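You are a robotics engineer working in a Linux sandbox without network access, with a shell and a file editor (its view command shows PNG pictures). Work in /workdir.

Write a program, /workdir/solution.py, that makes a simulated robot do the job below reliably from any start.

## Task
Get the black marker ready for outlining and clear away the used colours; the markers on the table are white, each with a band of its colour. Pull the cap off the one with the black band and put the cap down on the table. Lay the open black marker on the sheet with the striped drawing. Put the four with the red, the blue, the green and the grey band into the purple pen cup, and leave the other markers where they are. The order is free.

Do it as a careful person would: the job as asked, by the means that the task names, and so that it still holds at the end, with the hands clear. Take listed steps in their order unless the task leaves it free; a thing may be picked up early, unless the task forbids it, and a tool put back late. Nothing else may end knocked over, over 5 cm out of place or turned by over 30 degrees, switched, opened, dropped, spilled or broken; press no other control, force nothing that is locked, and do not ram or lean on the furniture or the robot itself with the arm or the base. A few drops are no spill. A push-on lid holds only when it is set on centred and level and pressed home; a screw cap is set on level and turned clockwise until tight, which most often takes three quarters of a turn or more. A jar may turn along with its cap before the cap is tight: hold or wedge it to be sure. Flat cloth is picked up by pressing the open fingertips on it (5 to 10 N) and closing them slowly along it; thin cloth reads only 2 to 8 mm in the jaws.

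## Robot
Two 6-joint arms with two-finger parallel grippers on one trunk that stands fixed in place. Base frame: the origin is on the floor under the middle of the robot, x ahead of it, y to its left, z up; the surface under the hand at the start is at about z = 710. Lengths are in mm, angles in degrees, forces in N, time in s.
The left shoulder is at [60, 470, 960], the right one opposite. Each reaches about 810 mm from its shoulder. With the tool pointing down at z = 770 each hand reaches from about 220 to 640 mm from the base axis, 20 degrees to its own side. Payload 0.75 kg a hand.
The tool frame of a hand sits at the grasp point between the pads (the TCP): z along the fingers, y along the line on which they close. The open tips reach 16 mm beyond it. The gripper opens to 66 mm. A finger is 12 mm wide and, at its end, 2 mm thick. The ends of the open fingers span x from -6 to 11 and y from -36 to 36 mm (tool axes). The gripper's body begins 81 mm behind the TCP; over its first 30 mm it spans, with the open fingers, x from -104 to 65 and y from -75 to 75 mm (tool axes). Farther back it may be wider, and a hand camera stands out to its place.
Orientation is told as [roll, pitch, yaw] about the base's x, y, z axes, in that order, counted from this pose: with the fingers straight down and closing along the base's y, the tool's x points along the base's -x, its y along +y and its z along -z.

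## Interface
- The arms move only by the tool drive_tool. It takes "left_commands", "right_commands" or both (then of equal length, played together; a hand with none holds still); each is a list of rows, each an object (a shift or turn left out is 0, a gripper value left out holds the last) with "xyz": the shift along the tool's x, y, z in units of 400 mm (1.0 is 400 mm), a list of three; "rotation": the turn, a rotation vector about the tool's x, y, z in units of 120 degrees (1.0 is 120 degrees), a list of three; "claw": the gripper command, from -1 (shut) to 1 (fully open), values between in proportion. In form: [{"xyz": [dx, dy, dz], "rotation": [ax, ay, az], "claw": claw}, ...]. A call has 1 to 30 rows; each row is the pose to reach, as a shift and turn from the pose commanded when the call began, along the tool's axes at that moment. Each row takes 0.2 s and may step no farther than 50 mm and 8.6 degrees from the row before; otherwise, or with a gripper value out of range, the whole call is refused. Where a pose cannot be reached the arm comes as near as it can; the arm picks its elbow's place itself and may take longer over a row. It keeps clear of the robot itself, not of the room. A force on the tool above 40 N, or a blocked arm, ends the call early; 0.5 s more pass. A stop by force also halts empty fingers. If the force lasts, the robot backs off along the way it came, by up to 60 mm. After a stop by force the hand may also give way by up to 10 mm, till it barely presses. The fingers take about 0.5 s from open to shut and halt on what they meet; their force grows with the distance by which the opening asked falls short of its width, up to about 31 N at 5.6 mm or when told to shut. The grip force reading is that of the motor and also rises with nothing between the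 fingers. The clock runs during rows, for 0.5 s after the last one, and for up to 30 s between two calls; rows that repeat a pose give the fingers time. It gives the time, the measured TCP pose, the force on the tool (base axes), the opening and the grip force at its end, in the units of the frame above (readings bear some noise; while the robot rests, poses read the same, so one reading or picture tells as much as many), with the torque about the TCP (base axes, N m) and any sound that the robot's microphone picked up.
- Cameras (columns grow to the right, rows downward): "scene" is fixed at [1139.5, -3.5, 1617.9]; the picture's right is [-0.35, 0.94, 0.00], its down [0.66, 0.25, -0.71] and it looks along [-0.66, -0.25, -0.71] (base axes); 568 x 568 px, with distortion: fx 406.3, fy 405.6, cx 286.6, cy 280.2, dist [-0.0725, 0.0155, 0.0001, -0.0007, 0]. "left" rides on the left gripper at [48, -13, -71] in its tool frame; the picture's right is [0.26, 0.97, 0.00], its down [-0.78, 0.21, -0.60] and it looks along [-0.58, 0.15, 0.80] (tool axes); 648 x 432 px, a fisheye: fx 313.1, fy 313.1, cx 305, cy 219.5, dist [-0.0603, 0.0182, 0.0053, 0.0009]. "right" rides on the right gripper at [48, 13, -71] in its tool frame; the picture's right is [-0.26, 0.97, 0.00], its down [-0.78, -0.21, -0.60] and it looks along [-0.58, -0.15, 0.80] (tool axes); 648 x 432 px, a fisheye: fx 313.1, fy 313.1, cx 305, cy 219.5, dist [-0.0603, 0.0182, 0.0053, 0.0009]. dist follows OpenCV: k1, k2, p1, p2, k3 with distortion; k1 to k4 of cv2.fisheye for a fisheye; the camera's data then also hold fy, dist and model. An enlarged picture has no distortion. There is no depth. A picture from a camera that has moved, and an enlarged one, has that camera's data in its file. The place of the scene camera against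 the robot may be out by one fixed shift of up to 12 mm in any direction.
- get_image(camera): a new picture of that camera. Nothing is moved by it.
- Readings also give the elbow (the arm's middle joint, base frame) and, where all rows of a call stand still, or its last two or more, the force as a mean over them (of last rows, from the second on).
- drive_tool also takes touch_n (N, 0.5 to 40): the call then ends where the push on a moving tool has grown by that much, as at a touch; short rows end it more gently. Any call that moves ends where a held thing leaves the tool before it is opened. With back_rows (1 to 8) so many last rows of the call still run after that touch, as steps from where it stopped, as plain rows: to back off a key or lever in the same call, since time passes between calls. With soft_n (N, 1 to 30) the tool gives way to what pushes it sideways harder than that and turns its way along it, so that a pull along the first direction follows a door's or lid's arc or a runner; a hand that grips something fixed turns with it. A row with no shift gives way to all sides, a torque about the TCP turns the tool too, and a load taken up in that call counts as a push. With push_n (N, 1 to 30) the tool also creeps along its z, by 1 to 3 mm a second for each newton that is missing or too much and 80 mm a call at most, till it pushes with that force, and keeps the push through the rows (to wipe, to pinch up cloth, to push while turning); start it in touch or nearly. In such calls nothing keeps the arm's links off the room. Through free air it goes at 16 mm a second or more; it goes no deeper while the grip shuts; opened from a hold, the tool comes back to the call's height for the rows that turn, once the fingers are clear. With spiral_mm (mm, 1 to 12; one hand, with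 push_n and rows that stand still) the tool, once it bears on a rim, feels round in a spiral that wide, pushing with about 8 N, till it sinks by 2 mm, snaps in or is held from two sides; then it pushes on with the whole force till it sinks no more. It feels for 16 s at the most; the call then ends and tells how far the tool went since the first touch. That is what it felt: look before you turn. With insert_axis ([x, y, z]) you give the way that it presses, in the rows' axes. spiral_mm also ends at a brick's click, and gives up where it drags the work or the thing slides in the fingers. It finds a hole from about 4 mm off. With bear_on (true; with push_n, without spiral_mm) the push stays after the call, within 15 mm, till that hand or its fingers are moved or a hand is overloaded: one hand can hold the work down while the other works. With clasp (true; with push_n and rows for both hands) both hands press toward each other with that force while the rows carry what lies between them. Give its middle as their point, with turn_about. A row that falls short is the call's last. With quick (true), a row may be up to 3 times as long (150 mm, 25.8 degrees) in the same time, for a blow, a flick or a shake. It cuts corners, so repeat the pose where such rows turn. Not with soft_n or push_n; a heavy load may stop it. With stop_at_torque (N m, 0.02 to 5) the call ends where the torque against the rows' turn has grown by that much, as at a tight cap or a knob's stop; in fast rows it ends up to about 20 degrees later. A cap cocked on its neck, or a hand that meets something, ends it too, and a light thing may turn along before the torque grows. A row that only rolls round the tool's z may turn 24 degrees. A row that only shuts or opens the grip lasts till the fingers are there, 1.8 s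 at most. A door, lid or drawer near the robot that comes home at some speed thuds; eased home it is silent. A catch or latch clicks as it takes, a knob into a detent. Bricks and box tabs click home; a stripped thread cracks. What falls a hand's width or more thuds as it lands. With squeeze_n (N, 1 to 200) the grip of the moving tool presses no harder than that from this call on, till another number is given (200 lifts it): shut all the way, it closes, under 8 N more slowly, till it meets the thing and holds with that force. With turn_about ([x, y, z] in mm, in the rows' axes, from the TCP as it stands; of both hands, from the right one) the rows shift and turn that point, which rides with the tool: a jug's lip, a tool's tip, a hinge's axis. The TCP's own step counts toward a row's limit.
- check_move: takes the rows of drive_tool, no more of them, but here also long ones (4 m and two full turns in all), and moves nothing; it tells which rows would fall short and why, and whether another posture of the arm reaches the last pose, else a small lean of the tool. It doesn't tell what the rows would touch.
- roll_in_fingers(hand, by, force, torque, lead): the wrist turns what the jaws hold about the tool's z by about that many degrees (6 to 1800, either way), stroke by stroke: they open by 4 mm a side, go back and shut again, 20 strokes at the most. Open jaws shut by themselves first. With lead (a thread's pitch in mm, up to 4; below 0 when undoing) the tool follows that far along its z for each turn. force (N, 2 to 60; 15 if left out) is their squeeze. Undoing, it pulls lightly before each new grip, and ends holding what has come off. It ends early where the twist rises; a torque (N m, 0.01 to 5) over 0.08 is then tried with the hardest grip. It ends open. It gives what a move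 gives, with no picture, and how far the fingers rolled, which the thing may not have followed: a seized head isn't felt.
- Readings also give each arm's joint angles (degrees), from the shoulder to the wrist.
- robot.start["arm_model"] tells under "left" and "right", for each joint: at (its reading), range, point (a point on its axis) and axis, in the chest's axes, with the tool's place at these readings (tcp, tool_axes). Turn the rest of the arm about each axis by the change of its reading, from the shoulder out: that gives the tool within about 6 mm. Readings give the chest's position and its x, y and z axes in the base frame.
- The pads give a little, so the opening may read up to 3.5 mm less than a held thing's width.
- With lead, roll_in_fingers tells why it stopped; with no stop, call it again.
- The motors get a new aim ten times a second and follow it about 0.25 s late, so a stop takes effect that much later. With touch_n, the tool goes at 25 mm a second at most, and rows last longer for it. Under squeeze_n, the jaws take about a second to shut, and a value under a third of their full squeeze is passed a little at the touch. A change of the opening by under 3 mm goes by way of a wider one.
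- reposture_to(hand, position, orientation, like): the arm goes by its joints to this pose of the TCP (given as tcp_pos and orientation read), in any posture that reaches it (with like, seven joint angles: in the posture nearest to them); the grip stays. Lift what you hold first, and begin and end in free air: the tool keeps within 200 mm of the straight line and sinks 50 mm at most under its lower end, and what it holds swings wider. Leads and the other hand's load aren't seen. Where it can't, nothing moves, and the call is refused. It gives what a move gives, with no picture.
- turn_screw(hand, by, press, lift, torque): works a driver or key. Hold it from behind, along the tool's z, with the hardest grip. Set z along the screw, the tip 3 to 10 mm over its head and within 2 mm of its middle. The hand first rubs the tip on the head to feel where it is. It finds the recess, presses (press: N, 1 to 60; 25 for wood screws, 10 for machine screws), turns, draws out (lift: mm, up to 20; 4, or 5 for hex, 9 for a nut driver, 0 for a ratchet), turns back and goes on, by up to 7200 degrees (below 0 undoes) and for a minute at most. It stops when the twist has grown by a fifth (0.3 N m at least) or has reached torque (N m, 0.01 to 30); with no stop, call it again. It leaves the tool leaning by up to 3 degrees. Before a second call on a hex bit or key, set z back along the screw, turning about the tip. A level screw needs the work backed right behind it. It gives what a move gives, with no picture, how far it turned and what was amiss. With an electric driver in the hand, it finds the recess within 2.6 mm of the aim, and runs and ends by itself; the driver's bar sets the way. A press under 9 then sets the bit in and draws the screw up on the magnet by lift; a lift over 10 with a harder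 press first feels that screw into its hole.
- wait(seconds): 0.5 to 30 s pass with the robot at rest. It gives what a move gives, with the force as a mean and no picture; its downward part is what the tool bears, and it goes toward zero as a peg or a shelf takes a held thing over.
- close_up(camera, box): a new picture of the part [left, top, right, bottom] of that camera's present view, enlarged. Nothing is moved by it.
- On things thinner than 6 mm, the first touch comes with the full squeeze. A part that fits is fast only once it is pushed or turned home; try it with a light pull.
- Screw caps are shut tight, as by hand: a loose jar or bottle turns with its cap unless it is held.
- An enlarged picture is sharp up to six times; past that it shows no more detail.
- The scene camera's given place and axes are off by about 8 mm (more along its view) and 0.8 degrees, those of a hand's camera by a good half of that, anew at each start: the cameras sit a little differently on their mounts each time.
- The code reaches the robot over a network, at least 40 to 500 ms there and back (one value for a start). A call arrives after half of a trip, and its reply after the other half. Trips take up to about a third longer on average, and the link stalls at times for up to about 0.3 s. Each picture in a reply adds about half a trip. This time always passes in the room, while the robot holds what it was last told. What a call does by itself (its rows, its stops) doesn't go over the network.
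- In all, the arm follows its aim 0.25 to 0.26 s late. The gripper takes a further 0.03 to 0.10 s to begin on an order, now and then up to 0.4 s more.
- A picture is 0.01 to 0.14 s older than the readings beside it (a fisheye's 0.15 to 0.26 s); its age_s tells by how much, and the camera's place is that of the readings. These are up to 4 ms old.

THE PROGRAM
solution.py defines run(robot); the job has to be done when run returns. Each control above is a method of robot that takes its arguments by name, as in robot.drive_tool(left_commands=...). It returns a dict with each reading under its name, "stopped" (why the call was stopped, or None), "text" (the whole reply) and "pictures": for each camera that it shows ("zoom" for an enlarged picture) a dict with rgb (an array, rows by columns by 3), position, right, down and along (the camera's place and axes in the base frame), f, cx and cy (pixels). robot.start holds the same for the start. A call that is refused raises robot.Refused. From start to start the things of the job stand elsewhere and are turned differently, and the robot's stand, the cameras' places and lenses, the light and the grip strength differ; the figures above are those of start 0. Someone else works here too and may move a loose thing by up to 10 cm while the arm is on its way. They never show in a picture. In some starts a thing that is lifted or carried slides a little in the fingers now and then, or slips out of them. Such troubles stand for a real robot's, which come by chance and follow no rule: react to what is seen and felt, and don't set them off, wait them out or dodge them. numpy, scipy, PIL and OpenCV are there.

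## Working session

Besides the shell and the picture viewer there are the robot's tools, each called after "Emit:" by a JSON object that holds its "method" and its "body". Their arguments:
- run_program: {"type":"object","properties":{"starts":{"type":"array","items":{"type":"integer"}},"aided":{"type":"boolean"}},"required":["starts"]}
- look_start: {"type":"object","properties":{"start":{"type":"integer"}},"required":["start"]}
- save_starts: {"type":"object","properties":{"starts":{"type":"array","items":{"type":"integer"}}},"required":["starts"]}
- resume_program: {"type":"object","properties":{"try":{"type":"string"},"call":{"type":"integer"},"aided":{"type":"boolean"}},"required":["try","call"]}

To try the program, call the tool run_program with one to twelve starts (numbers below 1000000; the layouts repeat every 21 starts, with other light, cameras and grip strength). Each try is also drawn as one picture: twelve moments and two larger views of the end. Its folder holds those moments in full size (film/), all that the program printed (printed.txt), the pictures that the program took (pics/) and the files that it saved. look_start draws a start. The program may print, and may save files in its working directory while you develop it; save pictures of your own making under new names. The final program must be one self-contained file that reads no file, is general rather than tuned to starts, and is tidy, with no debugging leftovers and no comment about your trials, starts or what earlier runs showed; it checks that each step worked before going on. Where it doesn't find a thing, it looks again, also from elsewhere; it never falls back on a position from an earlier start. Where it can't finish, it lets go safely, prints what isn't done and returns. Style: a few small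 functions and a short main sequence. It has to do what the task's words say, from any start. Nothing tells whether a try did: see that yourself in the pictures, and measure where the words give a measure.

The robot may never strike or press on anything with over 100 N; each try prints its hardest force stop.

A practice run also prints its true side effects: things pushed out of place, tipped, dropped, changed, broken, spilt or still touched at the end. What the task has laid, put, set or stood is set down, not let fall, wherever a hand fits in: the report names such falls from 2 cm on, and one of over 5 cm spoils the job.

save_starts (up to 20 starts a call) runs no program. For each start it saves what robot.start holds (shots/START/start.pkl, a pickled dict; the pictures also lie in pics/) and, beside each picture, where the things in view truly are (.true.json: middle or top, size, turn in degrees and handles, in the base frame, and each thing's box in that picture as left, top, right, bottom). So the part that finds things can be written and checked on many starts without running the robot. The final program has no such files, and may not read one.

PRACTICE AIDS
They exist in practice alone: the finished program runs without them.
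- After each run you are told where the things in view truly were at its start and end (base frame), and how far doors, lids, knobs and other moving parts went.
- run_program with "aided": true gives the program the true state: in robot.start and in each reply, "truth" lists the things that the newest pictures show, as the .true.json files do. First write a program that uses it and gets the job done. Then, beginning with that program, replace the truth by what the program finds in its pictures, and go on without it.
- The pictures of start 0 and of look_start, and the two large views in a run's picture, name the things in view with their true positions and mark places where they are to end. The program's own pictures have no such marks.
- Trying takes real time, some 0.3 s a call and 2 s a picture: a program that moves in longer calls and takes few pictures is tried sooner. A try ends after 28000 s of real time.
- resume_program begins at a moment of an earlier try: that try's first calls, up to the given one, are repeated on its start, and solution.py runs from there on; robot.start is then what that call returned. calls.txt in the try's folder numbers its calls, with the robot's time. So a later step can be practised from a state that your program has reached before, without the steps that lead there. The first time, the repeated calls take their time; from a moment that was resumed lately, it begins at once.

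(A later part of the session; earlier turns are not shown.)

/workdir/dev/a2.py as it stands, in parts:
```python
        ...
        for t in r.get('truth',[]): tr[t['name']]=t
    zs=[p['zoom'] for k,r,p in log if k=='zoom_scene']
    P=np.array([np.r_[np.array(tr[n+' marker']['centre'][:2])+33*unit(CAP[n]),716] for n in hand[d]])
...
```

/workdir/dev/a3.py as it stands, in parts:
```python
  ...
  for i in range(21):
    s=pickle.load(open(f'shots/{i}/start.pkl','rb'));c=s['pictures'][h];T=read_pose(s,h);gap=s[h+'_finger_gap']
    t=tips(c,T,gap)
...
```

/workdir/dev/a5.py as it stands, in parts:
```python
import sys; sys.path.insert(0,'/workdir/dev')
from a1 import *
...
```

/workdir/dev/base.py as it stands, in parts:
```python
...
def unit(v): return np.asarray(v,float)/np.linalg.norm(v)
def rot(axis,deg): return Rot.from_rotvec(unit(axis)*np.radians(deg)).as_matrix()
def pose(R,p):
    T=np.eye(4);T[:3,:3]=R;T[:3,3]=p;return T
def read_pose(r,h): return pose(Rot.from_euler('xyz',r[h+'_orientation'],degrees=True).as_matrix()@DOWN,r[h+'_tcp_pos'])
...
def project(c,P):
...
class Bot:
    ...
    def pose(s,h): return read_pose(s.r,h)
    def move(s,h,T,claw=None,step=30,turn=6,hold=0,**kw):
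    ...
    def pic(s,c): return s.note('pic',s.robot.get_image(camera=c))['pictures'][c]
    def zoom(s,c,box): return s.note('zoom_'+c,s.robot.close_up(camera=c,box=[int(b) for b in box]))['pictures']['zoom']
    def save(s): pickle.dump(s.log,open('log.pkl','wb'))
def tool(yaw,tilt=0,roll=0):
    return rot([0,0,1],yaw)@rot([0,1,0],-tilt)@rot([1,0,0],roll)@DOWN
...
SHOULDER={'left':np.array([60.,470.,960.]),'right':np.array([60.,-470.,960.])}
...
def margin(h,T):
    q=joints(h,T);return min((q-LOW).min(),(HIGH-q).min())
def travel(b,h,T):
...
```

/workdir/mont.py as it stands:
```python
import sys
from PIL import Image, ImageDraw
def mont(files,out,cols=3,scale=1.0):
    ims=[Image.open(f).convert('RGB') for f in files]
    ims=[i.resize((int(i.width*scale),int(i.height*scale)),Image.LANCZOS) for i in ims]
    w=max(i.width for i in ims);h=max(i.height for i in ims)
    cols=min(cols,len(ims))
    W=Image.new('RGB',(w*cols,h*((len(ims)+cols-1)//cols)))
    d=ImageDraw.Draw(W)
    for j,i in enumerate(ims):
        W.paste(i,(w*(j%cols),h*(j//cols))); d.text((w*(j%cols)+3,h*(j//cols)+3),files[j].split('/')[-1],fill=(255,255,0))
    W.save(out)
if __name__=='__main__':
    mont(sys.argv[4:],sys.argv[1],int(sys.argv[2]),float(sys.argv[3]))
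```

View /tmp/a.png

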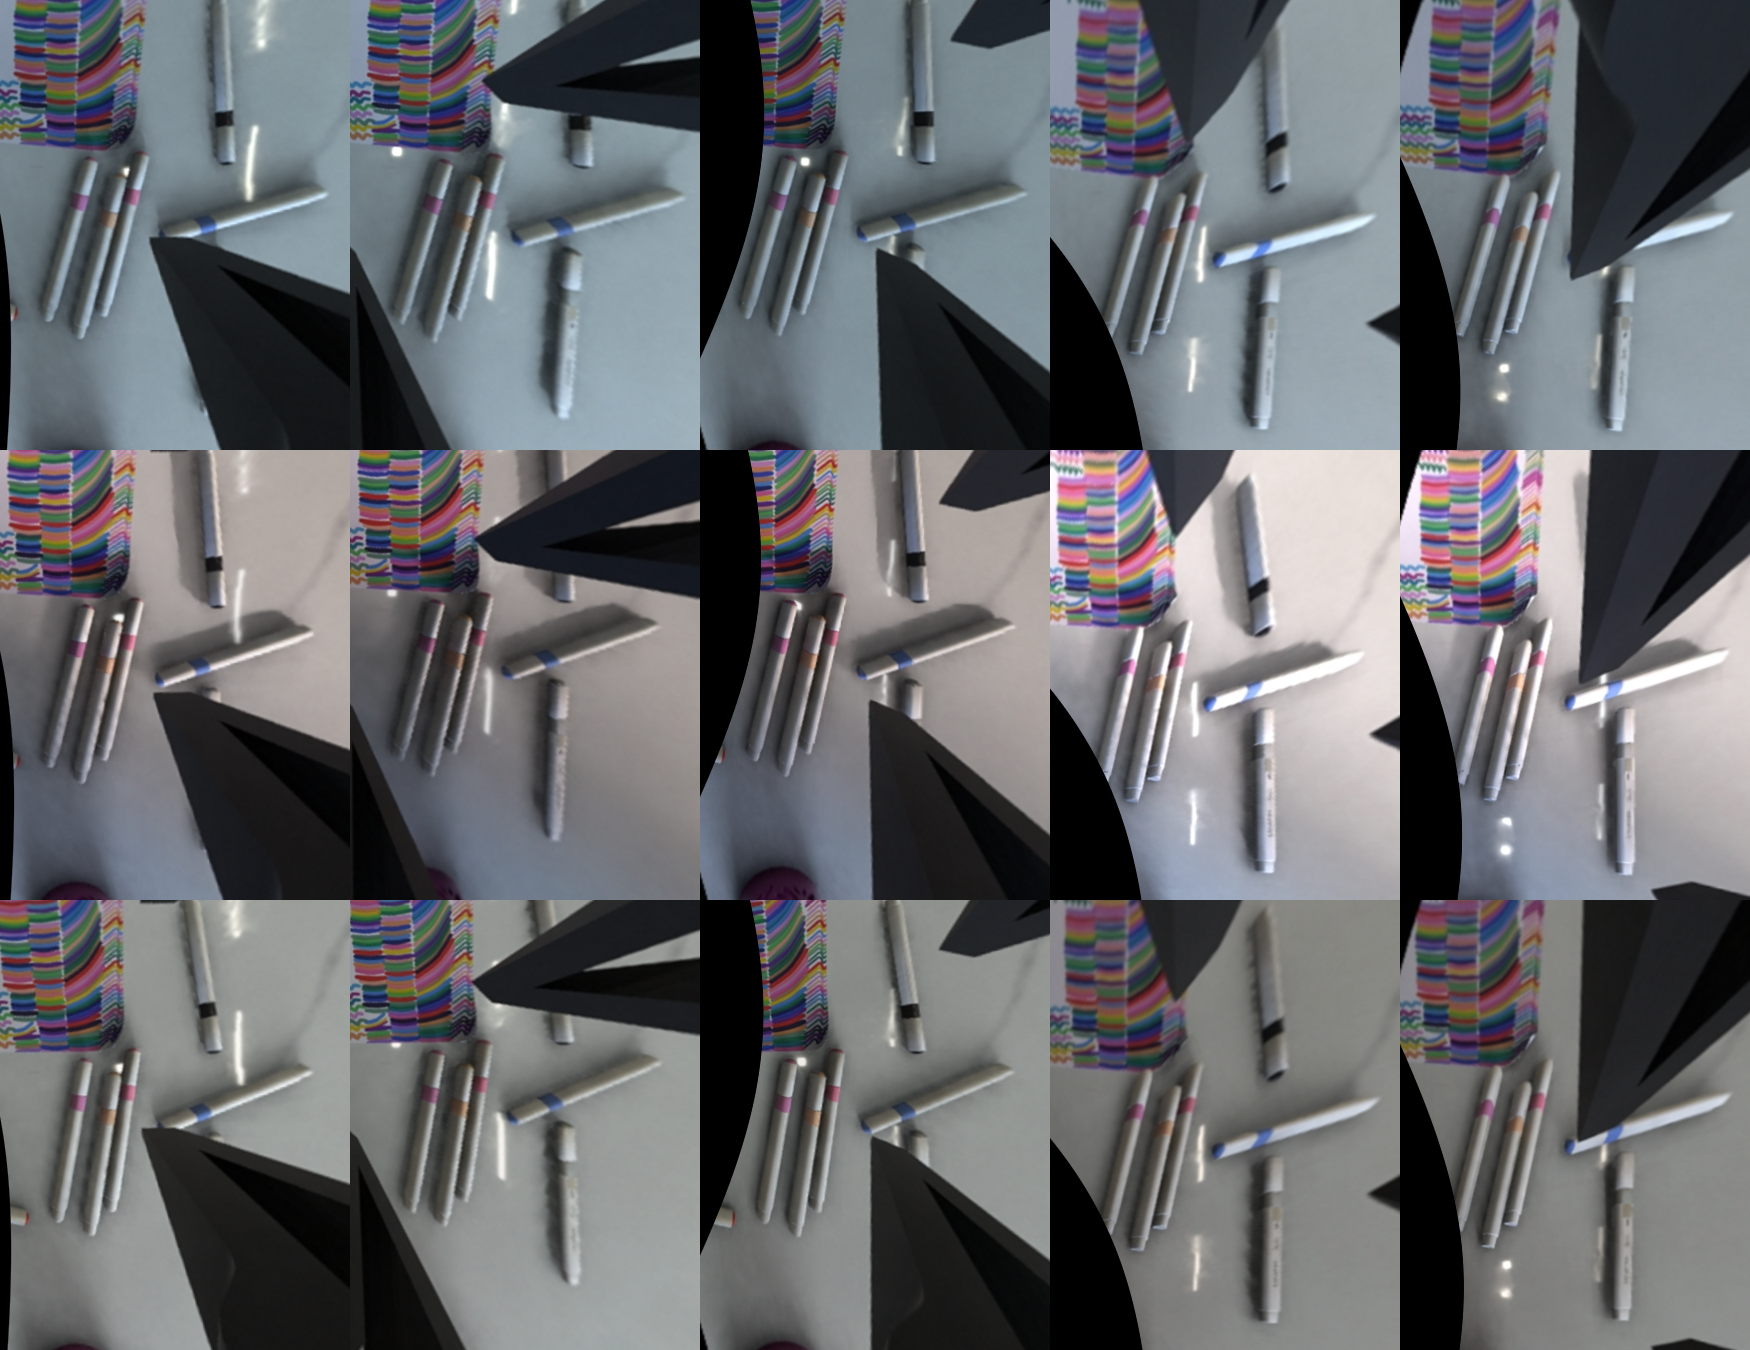

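```bash
cd /workdir; cat > dev/e4.py <<'E'
UP=np.array([0,0,1.])
def grasp(B,u,s,f,tilt,roll):
    R=np.array([-f,np.cross(-UP,-f),-UP]).T@rot([1,0,0],roll)@rot([0,1,0],-tilt)
    return pose(R,B+s*u-R@[1,0,11+tilt/12])
def back(T,d): return pose(T[:3,:3],T[:3,3]-d*T[:3,2])
def look(h,p,dist,lean,spin):
    d=p-SHOULDER[h];az=np.degrees(np.arctan2(d[1],d[0]))
    for extra in range(0,50,5):
        R=tool(az,lean+extra)@rot([0,0,1],spin)
        T=pose(R,p-R@([48,0,-71]+dist*unit([-.33,0,1])))
        if margin(h,T)>0 and T[2,3]>860: return T
CAP={'black':(5,54),'cornflower blue':(-52,18),'red':(52,16),'emerald green':(-2,54),'grey':(0,-54)}
def run(robot):
    b=Bot(robot)
    tr={t['name']:t for t in robot.start['truth']}
    c=np.array(tr['mauve marker']['centre'])
    M={n:np.array(o)+c-[400,-101,716] for n,o in {'black':[517,-237,716],'cornflower blue':[540,-130,716],'red':[296,-61,716],'emerald green':[308,184,716],'grey':[518,-34,716]}.items()}
    cup=np.array(tr['pen cup']['centre'])
    sc=robot.start['pictures']['scene']
    park={h:pose(tool(0),[280,SHOULDER[h][1],1050]) for h in SHOULDER}
    for h in park: travel(b,h,park[h])
    b.pic('scene')
    for x in (330,560):
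        for y in (-400,-160,80,320):
            uv=project(sc,[[x+i,y+j,716] for i in(-125,125) for j in(-130,130)]);m=(uv.max(0)+uv.min(0))/2;r=np.ptp(uv,axis=0).max()/2
            b.zoom('scene',np.clip([*(m-r),*(m+r)],0,567))
    for h in SHOULDER:
        for p,lean,spin in ((c+[50,0,0],-15,0),(c+[-20,0,0],10,90),(c+[0,0,0],10,-90),(c+[30,0,0],35,160)):
            T=look(h,p,250,lean,spin)
            if T is None: print('no look',h,lean);continue
            travel(b,h,T);b.move(h,T,hold=1);b.pic(h);b.zoom(h,[130,0,480,300])
        for n in (('black','cornflower blue','grey') if h=='right' else ('red','emerald green','grey')):
            u=unit(np.r_[CAP[n],0]);B=M[n]+32.5*u;best=None
            for s,f in (((18,-u),(-76,u)) if n!='black' else ((-50,u),)):
                for tilt in(0,15,30):
                    for roll in(0,-12,12):
                        T=grasp(B,u,s,f,tilt,roll);mg=min(margin(h,T),margin(h,back(T,70)))
                        if mg>0 and (best is None or abs(tilt-15)+2*abs(roll)<best[0]): best=(abs(tilt-15)+2*abs(roll),T)
            if best is None: continue
            T=back(best[1],70)
            travel(b,h,back(T,80));b.move(h,T,hold=1);b.move(h,T,hold=1);b.pic(h);b.move(h,back(T,80))
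        travel(b,h,park[h])
    b.log.append(('truth',{'M':M,'cup':cup,'c':c},None))
    b.save()
E
cat dev/base.py dev/e4.py > solution.py
```

```text
(no output)
```

Emit:
{"method": "run_program", "body": {"starts": [1,2,3,4,5,7,9,11], "aided": true}}

```text
start 1: the program ran to its end; ended at 199 s after 97 calls; force stops 0; side effects: none; picture: runs/007_start1/film.png
truly, at the start (base frame, mm): black marker middle [517.0, -187.0, 716.0], turned -88.0 degrees; white table top [440.0, -305.0, 710.0], turned -90.0 degrees; striped drawing middle [352.0, -277.0, 711.0], its own corners [[240.0, -134.0, 710.0], [255.0, -429.0, 719.0], [463.0, -417.0, 726.0], [438.0, -131.0, 730.0]], 100% lying open; red marker middle [296.0, -11.0, 716.0], turned -177.0 degrees; pen cup middle [402.0, 154.0, 759.0], turned -166.0 degrees; grey marker middle [518.0, 16.0, 716.0], turned 79.0 degrees; cornflower blue marker middle [540.0, -80.0, 716.0], turned -26.0 degrees; emerald green marker middle [308.0, 234.0, 716.0], turned -44.0 degrees; mauve marker cap middle [413.0, -105.0, 716.0], turned 87.0 degrees; rose pink marker cap middle [453.0, -111.0, 716.0], turned 101.0 degrees; peach marker cap middle [436.0, -92.0, 716.0], turned 103.0 degrees; mauve marker middle [400.0, -51.0, 716.0], turned 86.0 degrees; black marker cap middle [522.0, -133.0, 716.0], turned -101.0 degrees; rose pink marker middle [442.0, -57.0, 716.0], turned 103.0 degrees; peach marker middle [425.0, -39.0, 716.0], turned 101.0 degrees; cornflower blue marker cap middle [488.0, -62.0, 716.0], turned -16.0 degrees
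truly, at the end (base frame, mm): black marker middle [517.0, -187.0, 716.0], turned -88.0 degrees; white table top [440.0, -305.0, 710.0], turned -90.0 degrees; striped drawing middle [352.0, -277.0, 711.0], its own corners [[240.0, -134.0, 710.0], [255.0, -429.0, 719.0], [463.0, -417.0, 726.0], [438.0, -131.0, 730.0]], 100% lying open; red marker middle [296.0, -11.0, 716.0], turned -177.0 degrees; pen cup middle [402.0, 154.0, 759.0], turned -166.0 degrees; grey marker middle [518.0, 16.0, 716.0], turned 79.0 degrees; cornflower blue marker middle [540.0, -80.0, 716.0], turned -26.0 degrees; emerald green marker middle [308.0, 234.0, 716.0], turned -44.0 degrees; emerald green marker cap middle [306.0, 288.0, 716.0], turned -22.0 degrees

start 2: the program ran to its end; ended at 177 s after 91 calls; force stops 0; side effects: none; picture: runs/007_start2/film.png
truly, at the start (base frame, mm): black marker middle [567.0, -237.0, 716.0], turned -88.0 degrees; white table top [490.0, -355.0, 710.0], turned -90.0 degrees; striped drawing middle [402.0, -327.0, 711.0], its own corners [[290.0, -184.0, 710.0], [305.0, -479.0, 719.0], [513.0, -467.0, 726.0], [488.0, -181.0, 730.0]], 100% lying open; red marker middle [346.0, -61.0, 716.0], turned -177.0 degrees; pen cup middle [343.0, 47.0, 759.0], turned -77.0 degrees; grey marker middle [568.0, -34.0, 716.0], turned 79.0 degrees; cornflower blue marker middle [590.0, -130.0, 716.0], turned -26.0 degrees; emerald green marker middle [358.0, 184.0, 716.0], turned -44.0 degrees; emerald green marker cap middle [356.0, 238.0, 716.0], turned -22.0 degrees; red marker cap middle [398.0, -45.0, 716.0], turned -154.0 degrees; mauve marker middle [450.0, -101.0, 716.0], turned 86.0 degrees; peach marker middle [475.0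, -89.0, 716.0], turned 101.0 degrees; rose pink marker middle [492.0, -107.0, 716.0], turned 103.0 degrees; mauve marker cap middle [463.0, -155.0, 716.0], turned 87.0 degrees; rose pink marker cap middle [503.0, -161.0, 716.0], turned 101.0 degrees; peach marker cap middle [486.0, -142.0, 716.0], turned 103.0 degrees
truly, at the end (base frame, mm): black marker middle [567.0, -237.0, 716.0], turned -88.0 degrees; white table top [490.0, -355.0, 710.0], turned -90.0 degrees; striped drawing middle [402.0, -327.0, 711.0], its own corners [[290.0, -184.0, 710.0], [305.0, -479.0, 719.0], [513.0, -467.0, 726.0], [488.0, -181.0, 730.0]], 100% lying open; red marker middle [346.0, -61.0, 716.0], turned -177.0 degrees; pen cup middle [343.0, 47.0, 759.0], turned -77.0 degrees; grey marker middle [568.0, -34.0, 716.0], turned 79.0 degrees; cornflower blue marker middle [590.0, -130.0, 716.0], turned -26.0 degrees; emerald green marker middle [358.0, 184.0, 716.0], turned -44.0 degrees; emerald green marker cap middle [356.0, 238.0, 716.0], turned -22.0 degrees

start 3: the program ran to its end; ended at 187 s after 97 calls; force stops 0; side effects: none; picture: runs/007_start3/film.png
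truly, at the start (base frame, mm): black marker middle [517.0, -137.0, 716.0], turned -88.0 degrees; white table top [440.0, -255.0, 710.0], turned -90.0 degrees; striped drawing middle [352.0, -227.0, 711.0], its own corners [[240.0, -84.0, 710.0], [255.0, -379.0, 719.0], [463.0, -367.0, 726.0], [438.0, -81.0, 730.0]], 100% lying open; red marker middle [296.0, 39.0, 716.0], turned -177.0 degrees; pen cup middle [411.0, 197.0, 759.0], turned 140.0 degrees; grey marker middle [518.0, 66.0, 716.0], turned 79.0 degrees; cornflower blue marker middle [540.0, -30.0, 716.0], turned -26.0 degrees; emerald green marker middle [308.0, 284.0, 716.0], turned -44.0 degrees; mauve marker cap middle [413.0, -55.0, 716.0], turned 87.0 degrees; peach marker cap middle [436.0, -42.0, 716.0], turned 103.0 degrees; rose pink marker cap middle [453.0, -61.0, 716.0], turned 101.0 degrees; mauve marker middle [400.0, -1.0, 716.0], turned 86.0 degrees; rose pink marker middle [442.0, -7.0, 716.0], turned 103.0 degrees; peach marker middle [425.0, 11.0, 716.0], turned 101.0 degrees; red marker cap middle [348.0, 55.0, 716.0], turned -154.0 degrees; cornflower blue marker cap middle [488.0, -12.0, 716.0], turned -16.0 degrees
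truly, at the end (base frame, mm): black marker middle [517.0, -137.0, 716.0], turned -88.0 degrees; white table top [440.0, -255.0, 710.0], turned -90.0 degrees; striped drawing middle [352.0, -227.0, 711.0], its own corners [[240.0, -84.0, 710.0], [255.0, -379.0, 719.0], [463.0, -367.0, 726.0], [438.0, -81.0, 730.0]], 100% lying open; red marker middle [296.0, 39.0, 716.0], turned -177.0 degrees; pen cup middle [411.0, 197.0, 759.0], turned 140.0 degrees; grey marker middle [518.0, 66.0, 716.0], turned 79.0 degrees; cornflower blue marker middle [540.0, -30.0, 716.0], turned -26.0 degrees; emerald green marker middle [308.0, 284.0, 716.0], turned -44.0 degrees; emerald green marker cap middle [306.0, 338.0, 716.0], turned -22.0 degrees

start 4: the program ran to its end; ended at 218 s after 97 calls; force stops 0; side effects: none; picture: runs/007_start4/film.png
truly, at the start (base frame, mm): black marker middle [517.0, -137.0, 716.0], turned -88.0 degrees; white table top [440.0, -255.0, 710.0], turned -90.0 degrees; striped drawing middle [352.0, -227.0, 711.0], its own corners [[240.0, -84.0, 710.0], [255.0, -379.0, 719.0], [463.0, -367.0, 726.0], [438.0, -81.0, 730.0]], 100% lying open; red marker middle [296.0, 39.0, 716.0], turned -177.0 degrees; pen cup middle [392.0, 176.0, 759.0], turned -114.0 degrees; grey marker middle [518.0, 66.0, 716.0], turned 79.0 degrees; cornflower blue marker middle [540.0, -30.0, 716.0], turned -26.0 degrees; emerald green marker middle [308.0, 284.0, 716.0], turned -44.0 degrees; red marker cap middle [348.0, 55.0, 716.0], turned -154.0 degrees; mauve marker cap middle [413.0, -55.0, 716.0], turned 87.0 degrees; peach marker cap middle [436.0, -42.0, 716.0], turned 103.0 degrees; rose pink marker cap middle [453.0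, -61.0, 716.0], turned 101.0 degrees; mauve marker middle [400.0, -1.0, 716.0], turned 86.0 degrees; peach marker middle [425.0, 11.0, 716.0], turned 101.0 degrees; rose pink marker middle [442.0, -7.0, 716.0], turned 103.0 degrees; cornflower blue marker cap middle [488.0, -12.0, 716.0], turned -16.0 degrees
truly, at the end (base frame, mm): black marker middle [517.0, -137.0, 716.0], turned -88.0 degrees; white table top [440.0, -255.0, 710.0], turned -90.0 degrees; striped drawing middle [352.0, -227.0, 711.0], its own corners [[240.0, -84.0, 710.0], [255.0, -379.0, 719.0], [463.0, -367.0, 726.0], [438.0, -81.0, 730.0]], 100% lying open; red marker middle [296.0, 39.0, 716.0], turned -177.0 degrees; pen cup middle [392.0, 176.0, 759.0], turned -114.0 degrees; grey marker middle [518.0, 66.0, 716.0], turned 79.0 degrees; cornflower blue marker middle [540.0, -30.0, 716.0], turned -26.0 degrees; emerald green marker middle [308.0, 284.0, 716.0], turned -44.0 degrees

start 5: the program ran to its end; ended at 179 s after 92 calls; force stops 0; side effects: none; picture: runs/007_start5/film.png
truly, at the start (base frame, mm): black marker middle [567.0, -237.0, 716.0], turned -88.0 degrees; white table top [490.0, -355.0, 710.0], turned -90.0 degrees; striped drawing middle [402.0, -327.0, 711.0], its own corners [[290.0, -184.0, 710.0], [305.0, -479.0, 719.0], [513.0, -467.0, 726.0], [488.0, -181.0, 730.0]], 100% lying open; red marker middle [346.0, -61.0, 716.0], turned -177.0 degrees; pen cup middle [441.0, 123.0, 759.0], turned 122.0 degrees; grey marker middle [568.0, -34.0, 716.0], turned 79.0 degrees; cornflower blue marker middle [590.0, -130.0, 716.0], turned -26.0 degrees; emerald green marker middle [358.0, 184.0, 716.0], turned -44.0 degrees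; emerald green marker cap middle [356.0, 238.0, 716.0], turned -22.0 degrees; mauve marker cap middle [463.0, -155.0, 716.0], turned 87.0 degrees; peach marker cap middle [486.0, -142.0, 716.0], turned 103.0 degrees; mauve marker middle [450.0, -101.0, 716.0], turned 86.0 degrees; rose pink marker cap middle [503.0, -161.0, 716.0], turned 101.0 degrees; red marker cap middle [398.0, -45.0, 716.0], turned -154.0 degrees; rose pink marker middle [492.0, -107.0, 716.0], turned 103.0 degrees; peach marker middle [475.0, -89.0, 716.0], turned 101.0 degrees
truly, at the end (base frame, mm): black marker middle [567.0, -237.0, 716.0], turned -88.0 degrees; white table top [490.0, -355.0, 710.0], turned -90.0 degrees; striped drawing middle [402.0, -327.0, 711.0], its own corners [[290.0, -184.0, 710.0], [305.0, -479.0, 719.0], [513.0, -467.0, 726.0], [488.0, -181.0, 730.0]], 100% lying open; red marker middle [346.0, -61.0, 716.0], turned -177.0 degrees; pen cup middle [441.0, 123.0, 759.0], turned 122.0 degrees; grey marker middle [568.0, -34.0, 716.0], turned 79.0 degrees; cornflower blue marker middle [590.0, -130.0, 716.0], turned -26.0 degrees; emerald green marker middle [358.0, 184.0, 716.0], turned -44.0 degrees; emerald green marker cap middle [356.0, 238.0, 716.0], turned -22.0 degrees

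start 7: the program ran to its end; ended at 197 s after 97 calls; force stops 0; side effects: none; picture: runs/007_start7/film.png
truly, at the start (base frame, mm): black marker middle [517.0, -137.0, 716.0], turned -88.0 degrees; white table top [440.0, -255.0, 710.0], turned -90.0 degrees; striped drawing middle [352.0, -227.0, 711.0], its own corners [[240.0, -84.0, 710.0], [255.0, -379.0, 719.0], [463.0, -367.0, 726.0], [438.0, -81.0, 730.0]], 100% lying open; red marker middle [296.0, 39.0, 716.0], turned -177.0 degrees; pen cup middle [400.0, 180.0, 759.0], turned -94.0 degrees; grey marker middle [518.0, 66.0, 716.0], turned 79.0 degrees; cornflower blue marker middle [540.0, -30.0, 716.0], turned -26.0 degrees; emerald green marker middle [308.0, 284.0, 716.0], turned -44.0 degrees; mauve marker cap middle [413.0, -55.0, 716.0], turned 87.0 degrees; peach marker cap middle [436.0, -42.0, 716.0], turned 103.0 degrees; rose pink marker cap middle [453.0, -61.0, 716.0], turned 101.0 degrees; mauve marker middle [400.0, -1.0, 716.0], turned 86.0 degrees; rose pink marker middle [442.0, -7.0, 716.0], turned 103.0 degrees; peach marker middle [425.0, 11.0, 716.0], turned 101.0 degrees; red marker cap middle [348.0, 55.0, 716.0], turned -154.0 degrees; cornflower blue marker cap middle [488.0, -12.0, 716.0], turned -16.0 degrees
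truly, at the end (base frame, mm): black marker middle [517.0, -137.0, 716.0], turned -88.0 degrees; white table top [440.0, -255.0, 710.0], turned -90.0 degrees; striped drawing middle [352.0, -227.0, 711.0], its own corners [[240.0, -84.0, 710.0], [255.0, -379.0, 719.0], [463.0, -367.0, 726.0], [438.0, -81.0, 730.0]], 100% lying open; red marker middle [296.0, 39.0, 716.0], turned -177.0 degrees; pen cup middle [400.0, 180.0, 759.0], turned -94.0 degrees; grey marker middle [518.0, 66.0, 716.0], turned 79.0 degrees; cornflower blue marker middle [540.0, -30.0, 716.0], turned -26.0 degrees; emerald green marker middle [308.0, 284.0, 716.0], turned -44.0 degrees; emerald green marker cap middle [306.0, 338.0, 716.0], turned -22.0 degrees

start 9: the program ran to its end; ended at 232 s after 97 calls; force stops 0; side effects: none; picture: runs/007_start9/film.png
truly, at the start (base frame, mm): black marker middle [517.0, -187.0, 716.0], turned -88.0 degrees; white table top [440.0, -305.0, 710.0], turned -90.0 degrees; striped drawing middle [352.0, -277.0, 711.0], its own corners [[240.0, -134.0, 710.0], [255.0, -429.0, 719.0], [463.0, -417.0, 726.0], [438.0, -131.0, 730.0]], 100% lying open; red marker middle [296.0, -11.0, 716.0], turned -177.0 degrees; pen cup middle [398.0, 94.0, 759.0], turned 73.0 degrees; grey marker middle [518.0, 16.0, 716.0], turned 79.0 degrees; cornflower blue marker middle [540.0, -80.0, 716.0], turned -26.0 degrees; emerald green marker middle [308.0, 234.0, 716.0], turned -44.0 degrees; red marker cap middle [348.0, 5.0, 716.0], turned -154.0 degrees; peach marker middle [425.0, -39.0, 716.0], turned 101.0 degrees; mauve marker middle [400.0, -51.0, 716.0], turned 86.0 degrees; mauve marker cap middle [413.0, -105.0, 716.0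], turned 87.0 degrees; rose pink marker middle [442.0, -57.0, 716.0], turned 103.0 degrees; rose pink marker cap middle [453.0, -111.0, 716.0], turned 101.0 degrees; peach marker cap middle [436.0, -92.0, 716.0], turned 103.0 degrees; black marker cap middle [522.0, -133.0, 716.0], turned -101.0 degrees
truly, at the end (base frame, mm): black marker middle [517.0, -187.0, 716.0], turned -88.0 degrees; white table top [440.0, -305.0, 710.0], turned -90.0 degrees; striped drawing middle [352.0, -277.0, 711.0], its own corners [[240.0, -134.0, 710.0], [255.0, -429.0, 719.0], [463.0, -417.0, 726.0], [438.0, -131.0, 730.0]], 100% lying open; red marker middle [296.0, -11.0, 716.0], turned -177.0 degrees; pen cup middle [400.0, 97.0, 759.0], turned 72.0 degrees; grey marker middle [518.0, 16.0, 716.0], turned 79.0 degrees; cornflower blue marker middle [540.0, -80.0, 716.0], turned -26.0 degrees; emerald green marker middle [308.0, 234.0, 716.0], turned -44.0 degrees; emerald green marker cap middle [306.0, 288.0, 716.0], turned -22.0 degrees

start 11: the program ran to its end; ended at 210 s after 97 calls; force stops 0; side effects: none; picture: runs/007_start11/film.png
truly, at the start (base frame, mm): black marker middle [517.0, -187.0, 716.0], turned -88.0 degrees; white table top [440.0, -305.0, 710.0], turned -90.0 degrees; striped drawing middle [352.0, -276.0, 711.0], its own corners [[240.0, -133.0, 710.0], [255.0, -429.0, 719.0], [463.0, -417.0, 726.0], [438.0, -131.0, 730.0]], 100% lying open; red marker middle [296.0, -11.0, 716.0], turned -177.0 degrees; pen cup middle [406.0, 127.0, 759.0], turned -119.0 degrees; grey marker middle [518.0, 16.0, 716.0], turned 79.0 degrees; cornflower blue marker middle [540.0, -80.0, 716.0], turned -26.0 degrees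; emerald green marker middle [308.0, 234.0, 716.0], turned -44.0 degrees; red marker cap middle [348.0, 5.0, 716.0], turned -154.0 degrees; mauve marker middle [400.0, -51.0, 716.0], turned 86.0 degrees; peach marker middle [425.0, -39.0, 716.0], turned 101.0 degrees; rose pink marker middle [442.0, -57.0, 716.0], turned 103.0 degrees; emerald green marker cap middle [306.0, 288.0, 716.0], turned -22.0 degrees; mauve marker cap middle [413.0, -104.0, 716.0], turned 87.0 degrees; peach marker cap middle [436.0, -92.0, 716.0], turned 103.0 degrees; rose pink marker cap middle [453.0, -111.0, 716.0], turned 101.0 degrees
truly, at the end (base frame, mm): black marker middle [517.0, -187.0, 716.0], turned -88.0 degrees; white table top [440.0, -305.0, 710.0], turned -90.0 degrees; striped drawing middle [352.0, -276.0, 711.0], its own corners [[240.0, -133.0, 710.0], [255.0, -429.0, 719.0], [463.0, -417.0, 726.0], [438.0, -131.0, 730.0]], 100% lying open; red marker middle [296.0, -11.0, 716.0], turned -177.0 degrees; pen cup middle [406.0, 127.0, 759.0], turned -119.0 degrees; grey marker middle [518.0, 16.0, 716.0], turned 79.0 degrees; cornflower blue marker middle [540.0, -80.0, 716.0], turned -26.0 degrees; emerald green marker middle [308.0, 234.0, 716.0], turned -44.0 degrees
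```

```bash
cd /workdir; python3 mont.py /tmp/a.png 5 0.62 $(ls runs/007_start4/pics/*.png | tail -n +13 | grep -v -E "xxx" | head -11) $(ls runs/007_start4/pics/*left.png | tail -3) $(ls runs/007_start11/pics/*left.png | tail -3) $(ls runs/007_start11/pics/*right.png | tail -3)
```

```text
(no output)
```

View /tmp/a.png

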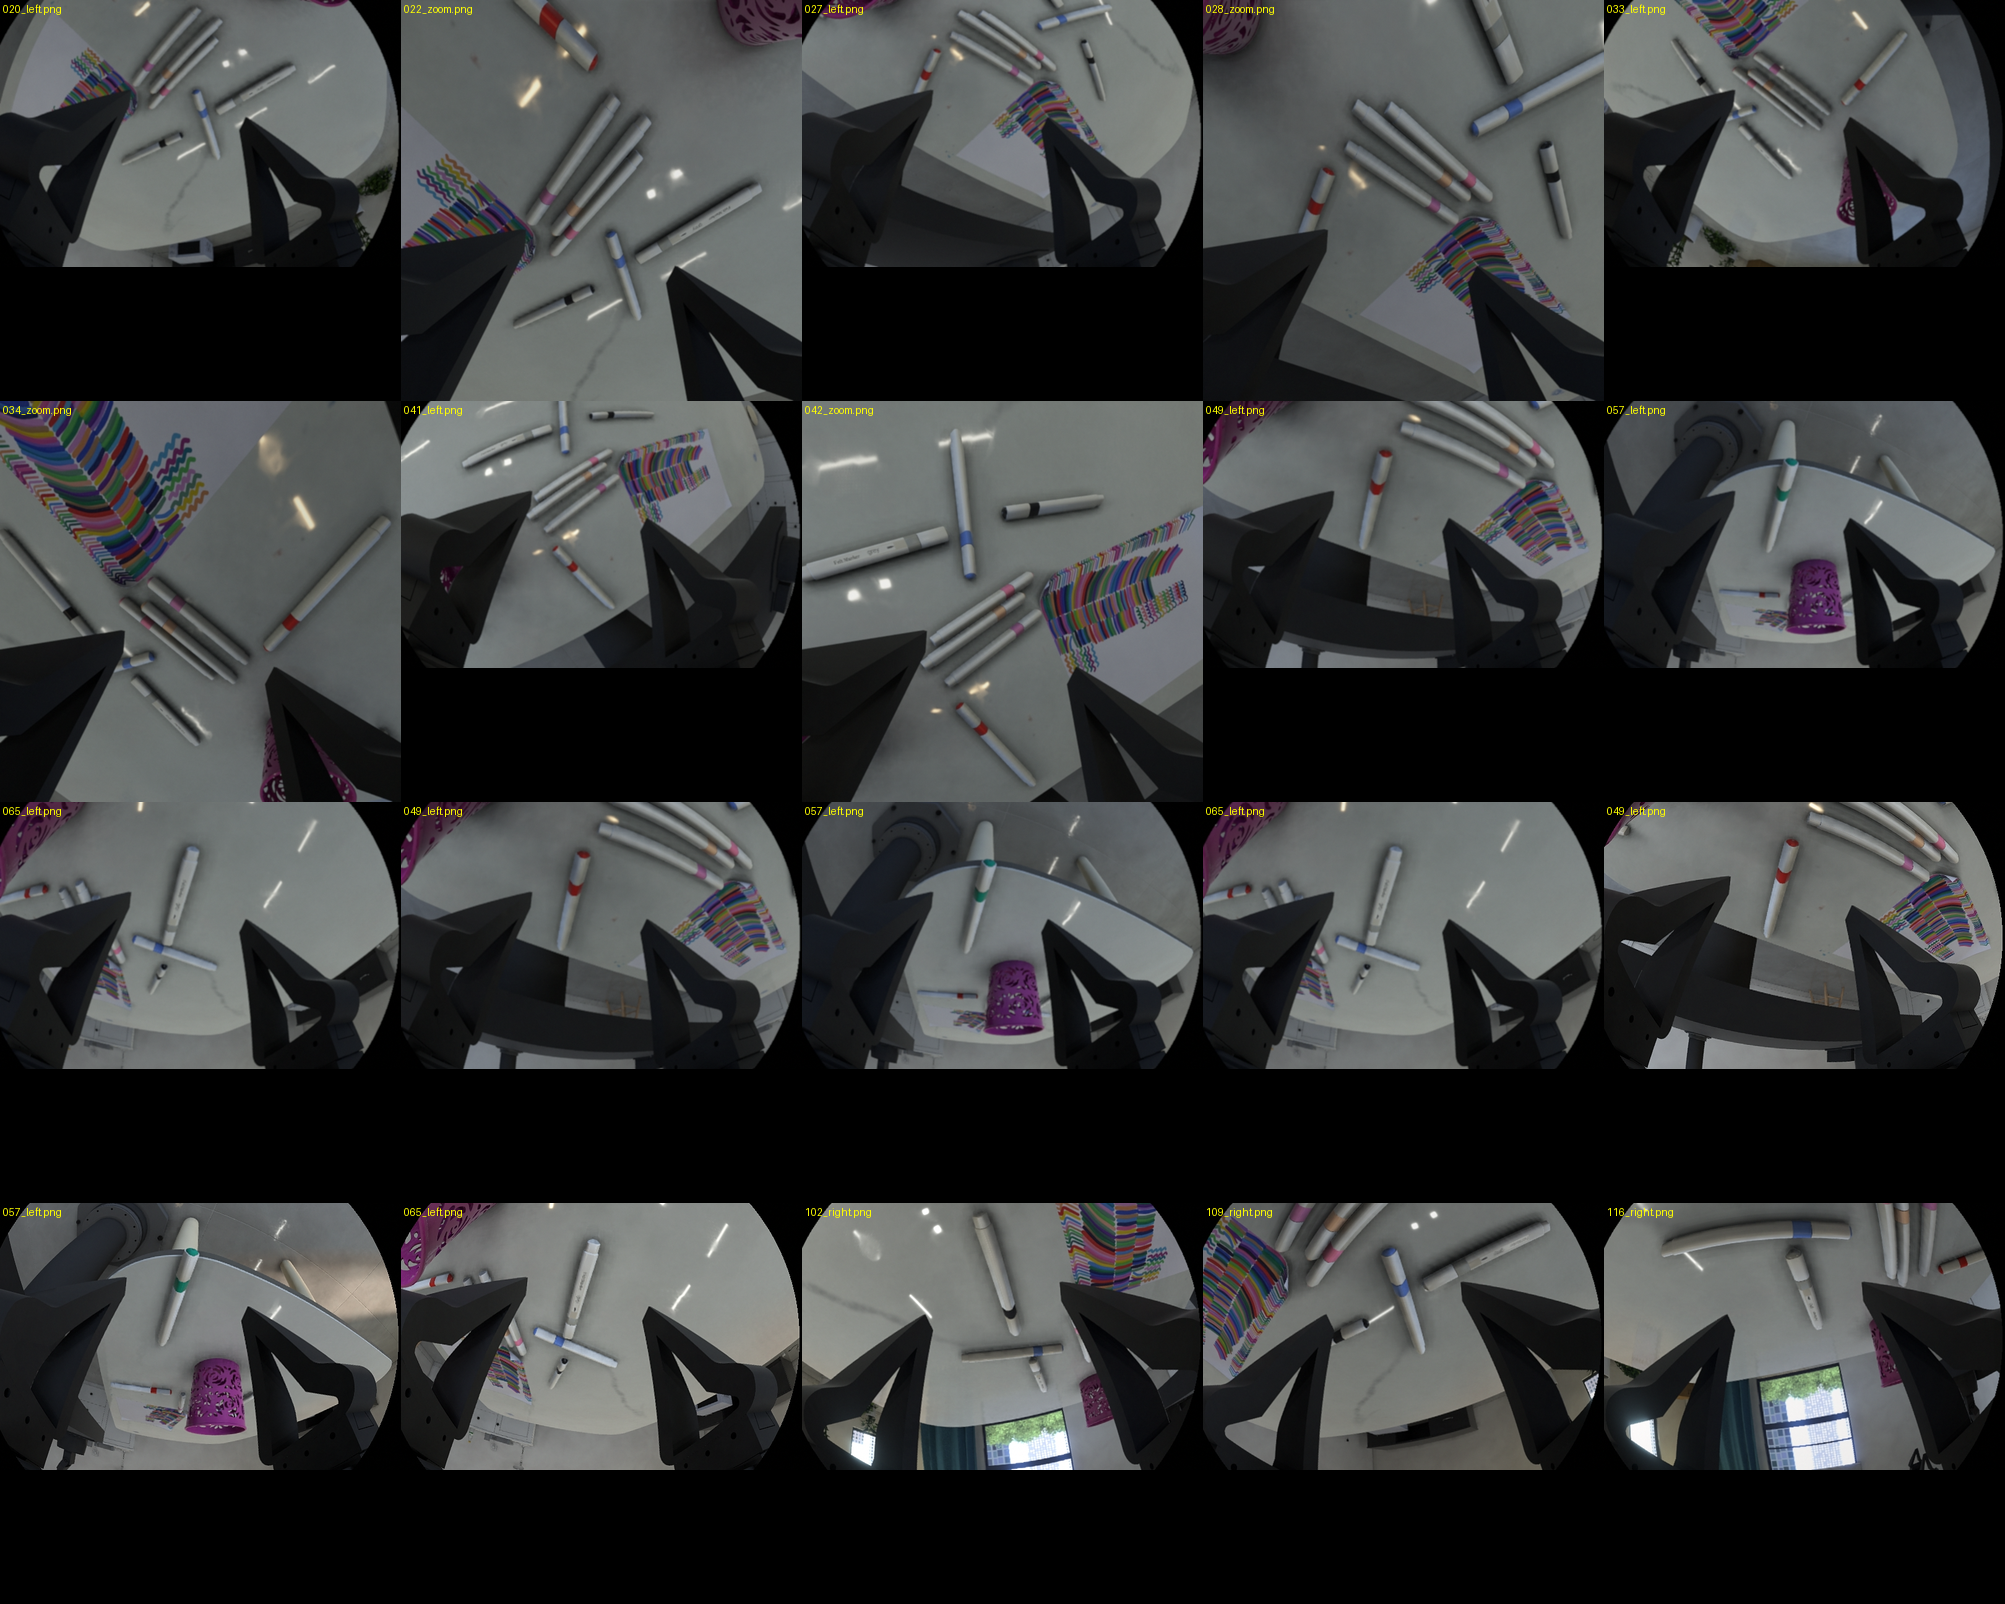

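```bash
cd /workdir; cat > dev/det.py <<'E'
import sys; sys.path.insert(0,'/workdir/dev')
from base import *
from scipy import ndimage as ndi
UP=np.array([0,0,1.])
def finger_sections(gap,side):
    return [np.array([[1+a*(6+.3*d),side*(gap/2+b*min(2+.36*d,24)),17-d] for a in(-1,1) for b in(0,1)]) for d in range(0,90,8)]
def finger_mask(c,T,gap,grow=25):
    m=np.zeros(c['rgb'].shape[:2],np.uint8)
    for side in(-1,1):
        S=[project(c,s@T[:3,:3].T+T[:3,3]) for s in finger_sections(gap,side)]
        for a,b in zip(S,S[1:]): cv2.fillConvexPoly(m,cv2.convexHull(np.clip(np.r_[a,b],-9999,9999).astype(np.int32)),1)
    return cv2.dilate(m,np.ones((grow,grow),np.uint8))>0
def flat(pics,F,size):
    X,Y=np.meshgrid(np.arange(2*size[0])/2-size[0]/2-.25,np.arange(2*size[1])/2-size[1]/2-.25)
    P=X[...,None]*F[:3,0]+Y[...,None]*F[:3,1]+F[:3,3]
    tot=np.zeros(X.shape+(4,),np.float32)
    for c in pics:
        uv=project(c,P).astype(np.float32)
        w=ndi.distance_transform_edt(np.pad(~c.get('hidden',np.zeros(c['rgb'].shape[:2],bool)),1))[1:-1,1:-1]
        tot+=cv2.remap(np.dstack([c['rgb']*w[...,None],w]).astype(np.float32),uv[...,0],uv[...,1],cv2.INTER_LINEAR)
    tot=cv2.resize(tot,tuple(size),interpolation=cv2.INTER_AREA)
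    return tot[...,:3]/(tot[...,3:]+1e-6),tot[...,3]>.5
def shift(a,du=0,dv=0): return np.roll(a,(-dv,-du),(0,1))
def scores(W,ok):
    """W: log rgb; cap toward +u. returns dict of maps for both directions"""
    lum=W.mean(-1)
    P=cv2.blur(lum,(24,1))
    dark=cv2.erode(P,np.ones((7,1)));bright=cv2.dilate(P,np.ones((7,1)))
    ridge=bright-np.maximum(shift(dark,0,-7),shift(dark,0,7))
    E=np.abs(shift(P,0,1)-shift(P,0,-1));E=cv2.blur(cv2.dilate(E,np.ones((3,1))),(1,3))
    edge=np.sqrt(shift(E,0,-6)*shift(E,0,7))
    bar=np.sqrt(np.maximum(ridge,0)*edge)*(cv2.blur(ok,(24,9))>.9)
    band=cv2.blur(W,(11,9));side=cv2.blur(W,(17,9))
    return bar,band,side
def find(img,ok,angles=range(0,180,3),nmax=12):
    L=np.dstack([np.log(img+8),ok]).astype(np.float32);h,w=ok.shape
    cands=[]
    for ang in angles:
        c,s=np.cos(np.radians(ang)),np.sin(np.radians(ang))
        size=np.array([abs(c)*w+abs(s)*h+100,abs(s)*w+abs(c)*h+20]).astype(int)
        A=np.array([[c,-s],[s,c]]);A=np.c_[A,[w/2,h/2]-A@size/2]
        W=cv2.warpAffine(L,A,tuple(size),flags=cv2.INTER_LINEAR|cv2.WARP_INVERSE_MAP)
        bar,band,side=scores(W[...,:3],W[...,3])
        for sg in(1,-1):
            segs=np.stack([shift(bar,sg*d) for d in(20,-22,-48,-76)])
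            body=segs.min(0)
            v,u=np.nonzero(body>.02)
            if not len(v): continue
            at=lambda a,d:a[v,(u+sg*d)%size[0]]
            ref=np.stack([at(side,d) for d in(17,-17,-35,-55,-78)])
            white=np.median(ref,0)
            col=at(band,0)-white
            dip=np.minimum(*[np.linalg.norm(np.minimum(at(band,0)-r,0),axis=1) for r in(ref[0],(ref[1]+ref[2])/2)])
            tint=np.ptp(ref-ref.mean(-1,keepdims=True),axis=0).max(-1)
            sat=np.ptp(white,axis=1)
            b=np.exp(np.log(segs[:,v,u]).mean(0))
            sc=b*np.minimum(dip,.5+dip/2)*(tint<.2)*(sat<.55)
            M=np.zeros(body.shape,np.float32);M[v,u]=sc
            for i in np.nonzero((sc>=cv2.dilate(M,np.ones((9,15)))[v,u])&(sc>.004))[0]:
                cands.append(dict(score=sc[i],p=A@[u[i],v[i],1]-[w/2,h/2],u=sg*np.array([c,s]),col=col[i],bar=b[i],minbar=body[v[i],u[i]],dip=dip[i],tint=tint[i],sat=sat[i],white=white[i]))
    out=[];taken=np.zeros((0,2))
    for m in sorted(cands,key=lambda m:-m['score']):
        pts=m['p']+np.arange(-92,34,3)[:,None]*m['u']
        if len(taken) and (np.linalg.norm(pts[:,None]-taken,axis=-1).min(1)<9).mean()>.15: continue
        out.append(m);taken=np.r_[taken,pts]
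        if len(out)>=nmax: break
    return out
ALL={'black':([517,-237],(5,54)),'blue':([540,-130],(-52,18)),'red':([296,-61],(52,16)),'green':([308,184],(-2,54)),'grey':([518,-34],(0,-54)),'mauve':([400,-101],(13,-54)),'peach':([425,-89],(11,-53)),'pink':([442,-107],(11,-54))}
def truth(c): return {n:(np.array(p)+c[:2]-[400,-101]+32.5*unit(u),unit(u)) for n,(p,u) in ALL.items()}
def load(d):
    log=pickle.load(open(f'/workdir/runs/{d}/log.pkl','rb'));t=log[-1][1]
    scene=[p['zoom'] for k,r,p in log if k=='zoom_scene'];hand=[]
    for k,r,p in log:
        if k in('zoom_left','zoom_right') or (k=='pic' and 'scene' not in p):
            h=k[5:] if k!='pic' else list(p)[0];c=dict(list(p.values())[0]);T=read_pose(r,h)
            c['hidden']=(finger_mask(c,T,r[h+'_finger_gap'],45)&(c['rgb'].max(-1)<85))|(c['rgb'].max(-1)<2)
            hand.append((h,'zoom' if k!='pic' else 'plain' if T[2,3]>830 else 'hover',c,r))
    return t,scene,hand
def draw(img,ms,text=True):
    im=np.ascontiguousarray(np.clip(img*1.2,0,255).astype(np.uint8));o=np.array(im.shape[1::-1])/2
    for m in ms:
        p=m['p']+o;cv2.line(im,tuple(np.int32(p-96*m['u'])),tuple(np.int32(p+36*m['u'])),(255,255,0),1);cv2.circle(im,tuple(np.int32(p)),3,(255,0,0),1)
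        cv2.putText(im,'%d'%(m['score']*1000),tuple(np.int32(p+5)),0,.45,(0,255,255),1)
    return im
E
cat > dev/a6.py <<'E'
from det import *
import time
ims=[]
for s in (1,2,3,4,5,7,9,11):
    t,scene,hand=load(f'007_start{s}')
    F=pose(np.eye(3),[440,-30,716]);t0=time.time()
    img,ok=flat(scene,F,(500,900));ms=find(img,ok);print(s,time.time()-t0,[int(m['score']*1000) for m in ms])
    ims.append(draw(img,ms))
cv2.imwrite('/tmp/a.png',np.vstack([np.hstack(ims[:4]),np.hstack(ims[4:])])[...,::-1])
E
cd dev; python3 a6.py
```

```text
1 3.740293502807617 [707, 575, 512, 370, 265, 246, 225, 212, 209, 151, 118, 104]
2 3.6259658336639404 [771, 609, 438, 399, 308, 243, 234, 204, 162, 156, 111, 99]
3 3.6182005405426025 [1068, 840, 430, 337, 290, 273, 268, 239, 145, 144, 116, 113]
4 3.7380075454711914 [652, 596, 403, 290, 267, 243, 224, 216, 198, 162, 129, 115]
5 3.723189353942871 [739, 353, 295, 263, 236, 235, 228, 219, 166, 156, 156, 139]
7 3.5245871543884277 [807, 464, 388, 293, 265, 256, 245, 220, 178, 150, 115, 110]
9 3.9642786979675293 [744, 718, 678, 669, 253, 253, 224, 186, 184, 169, 117, 104]
11 3.845428705215454 [590, 308, 254, 249, 188, 180, 177, 170, 169, 165, 157, 141]
```

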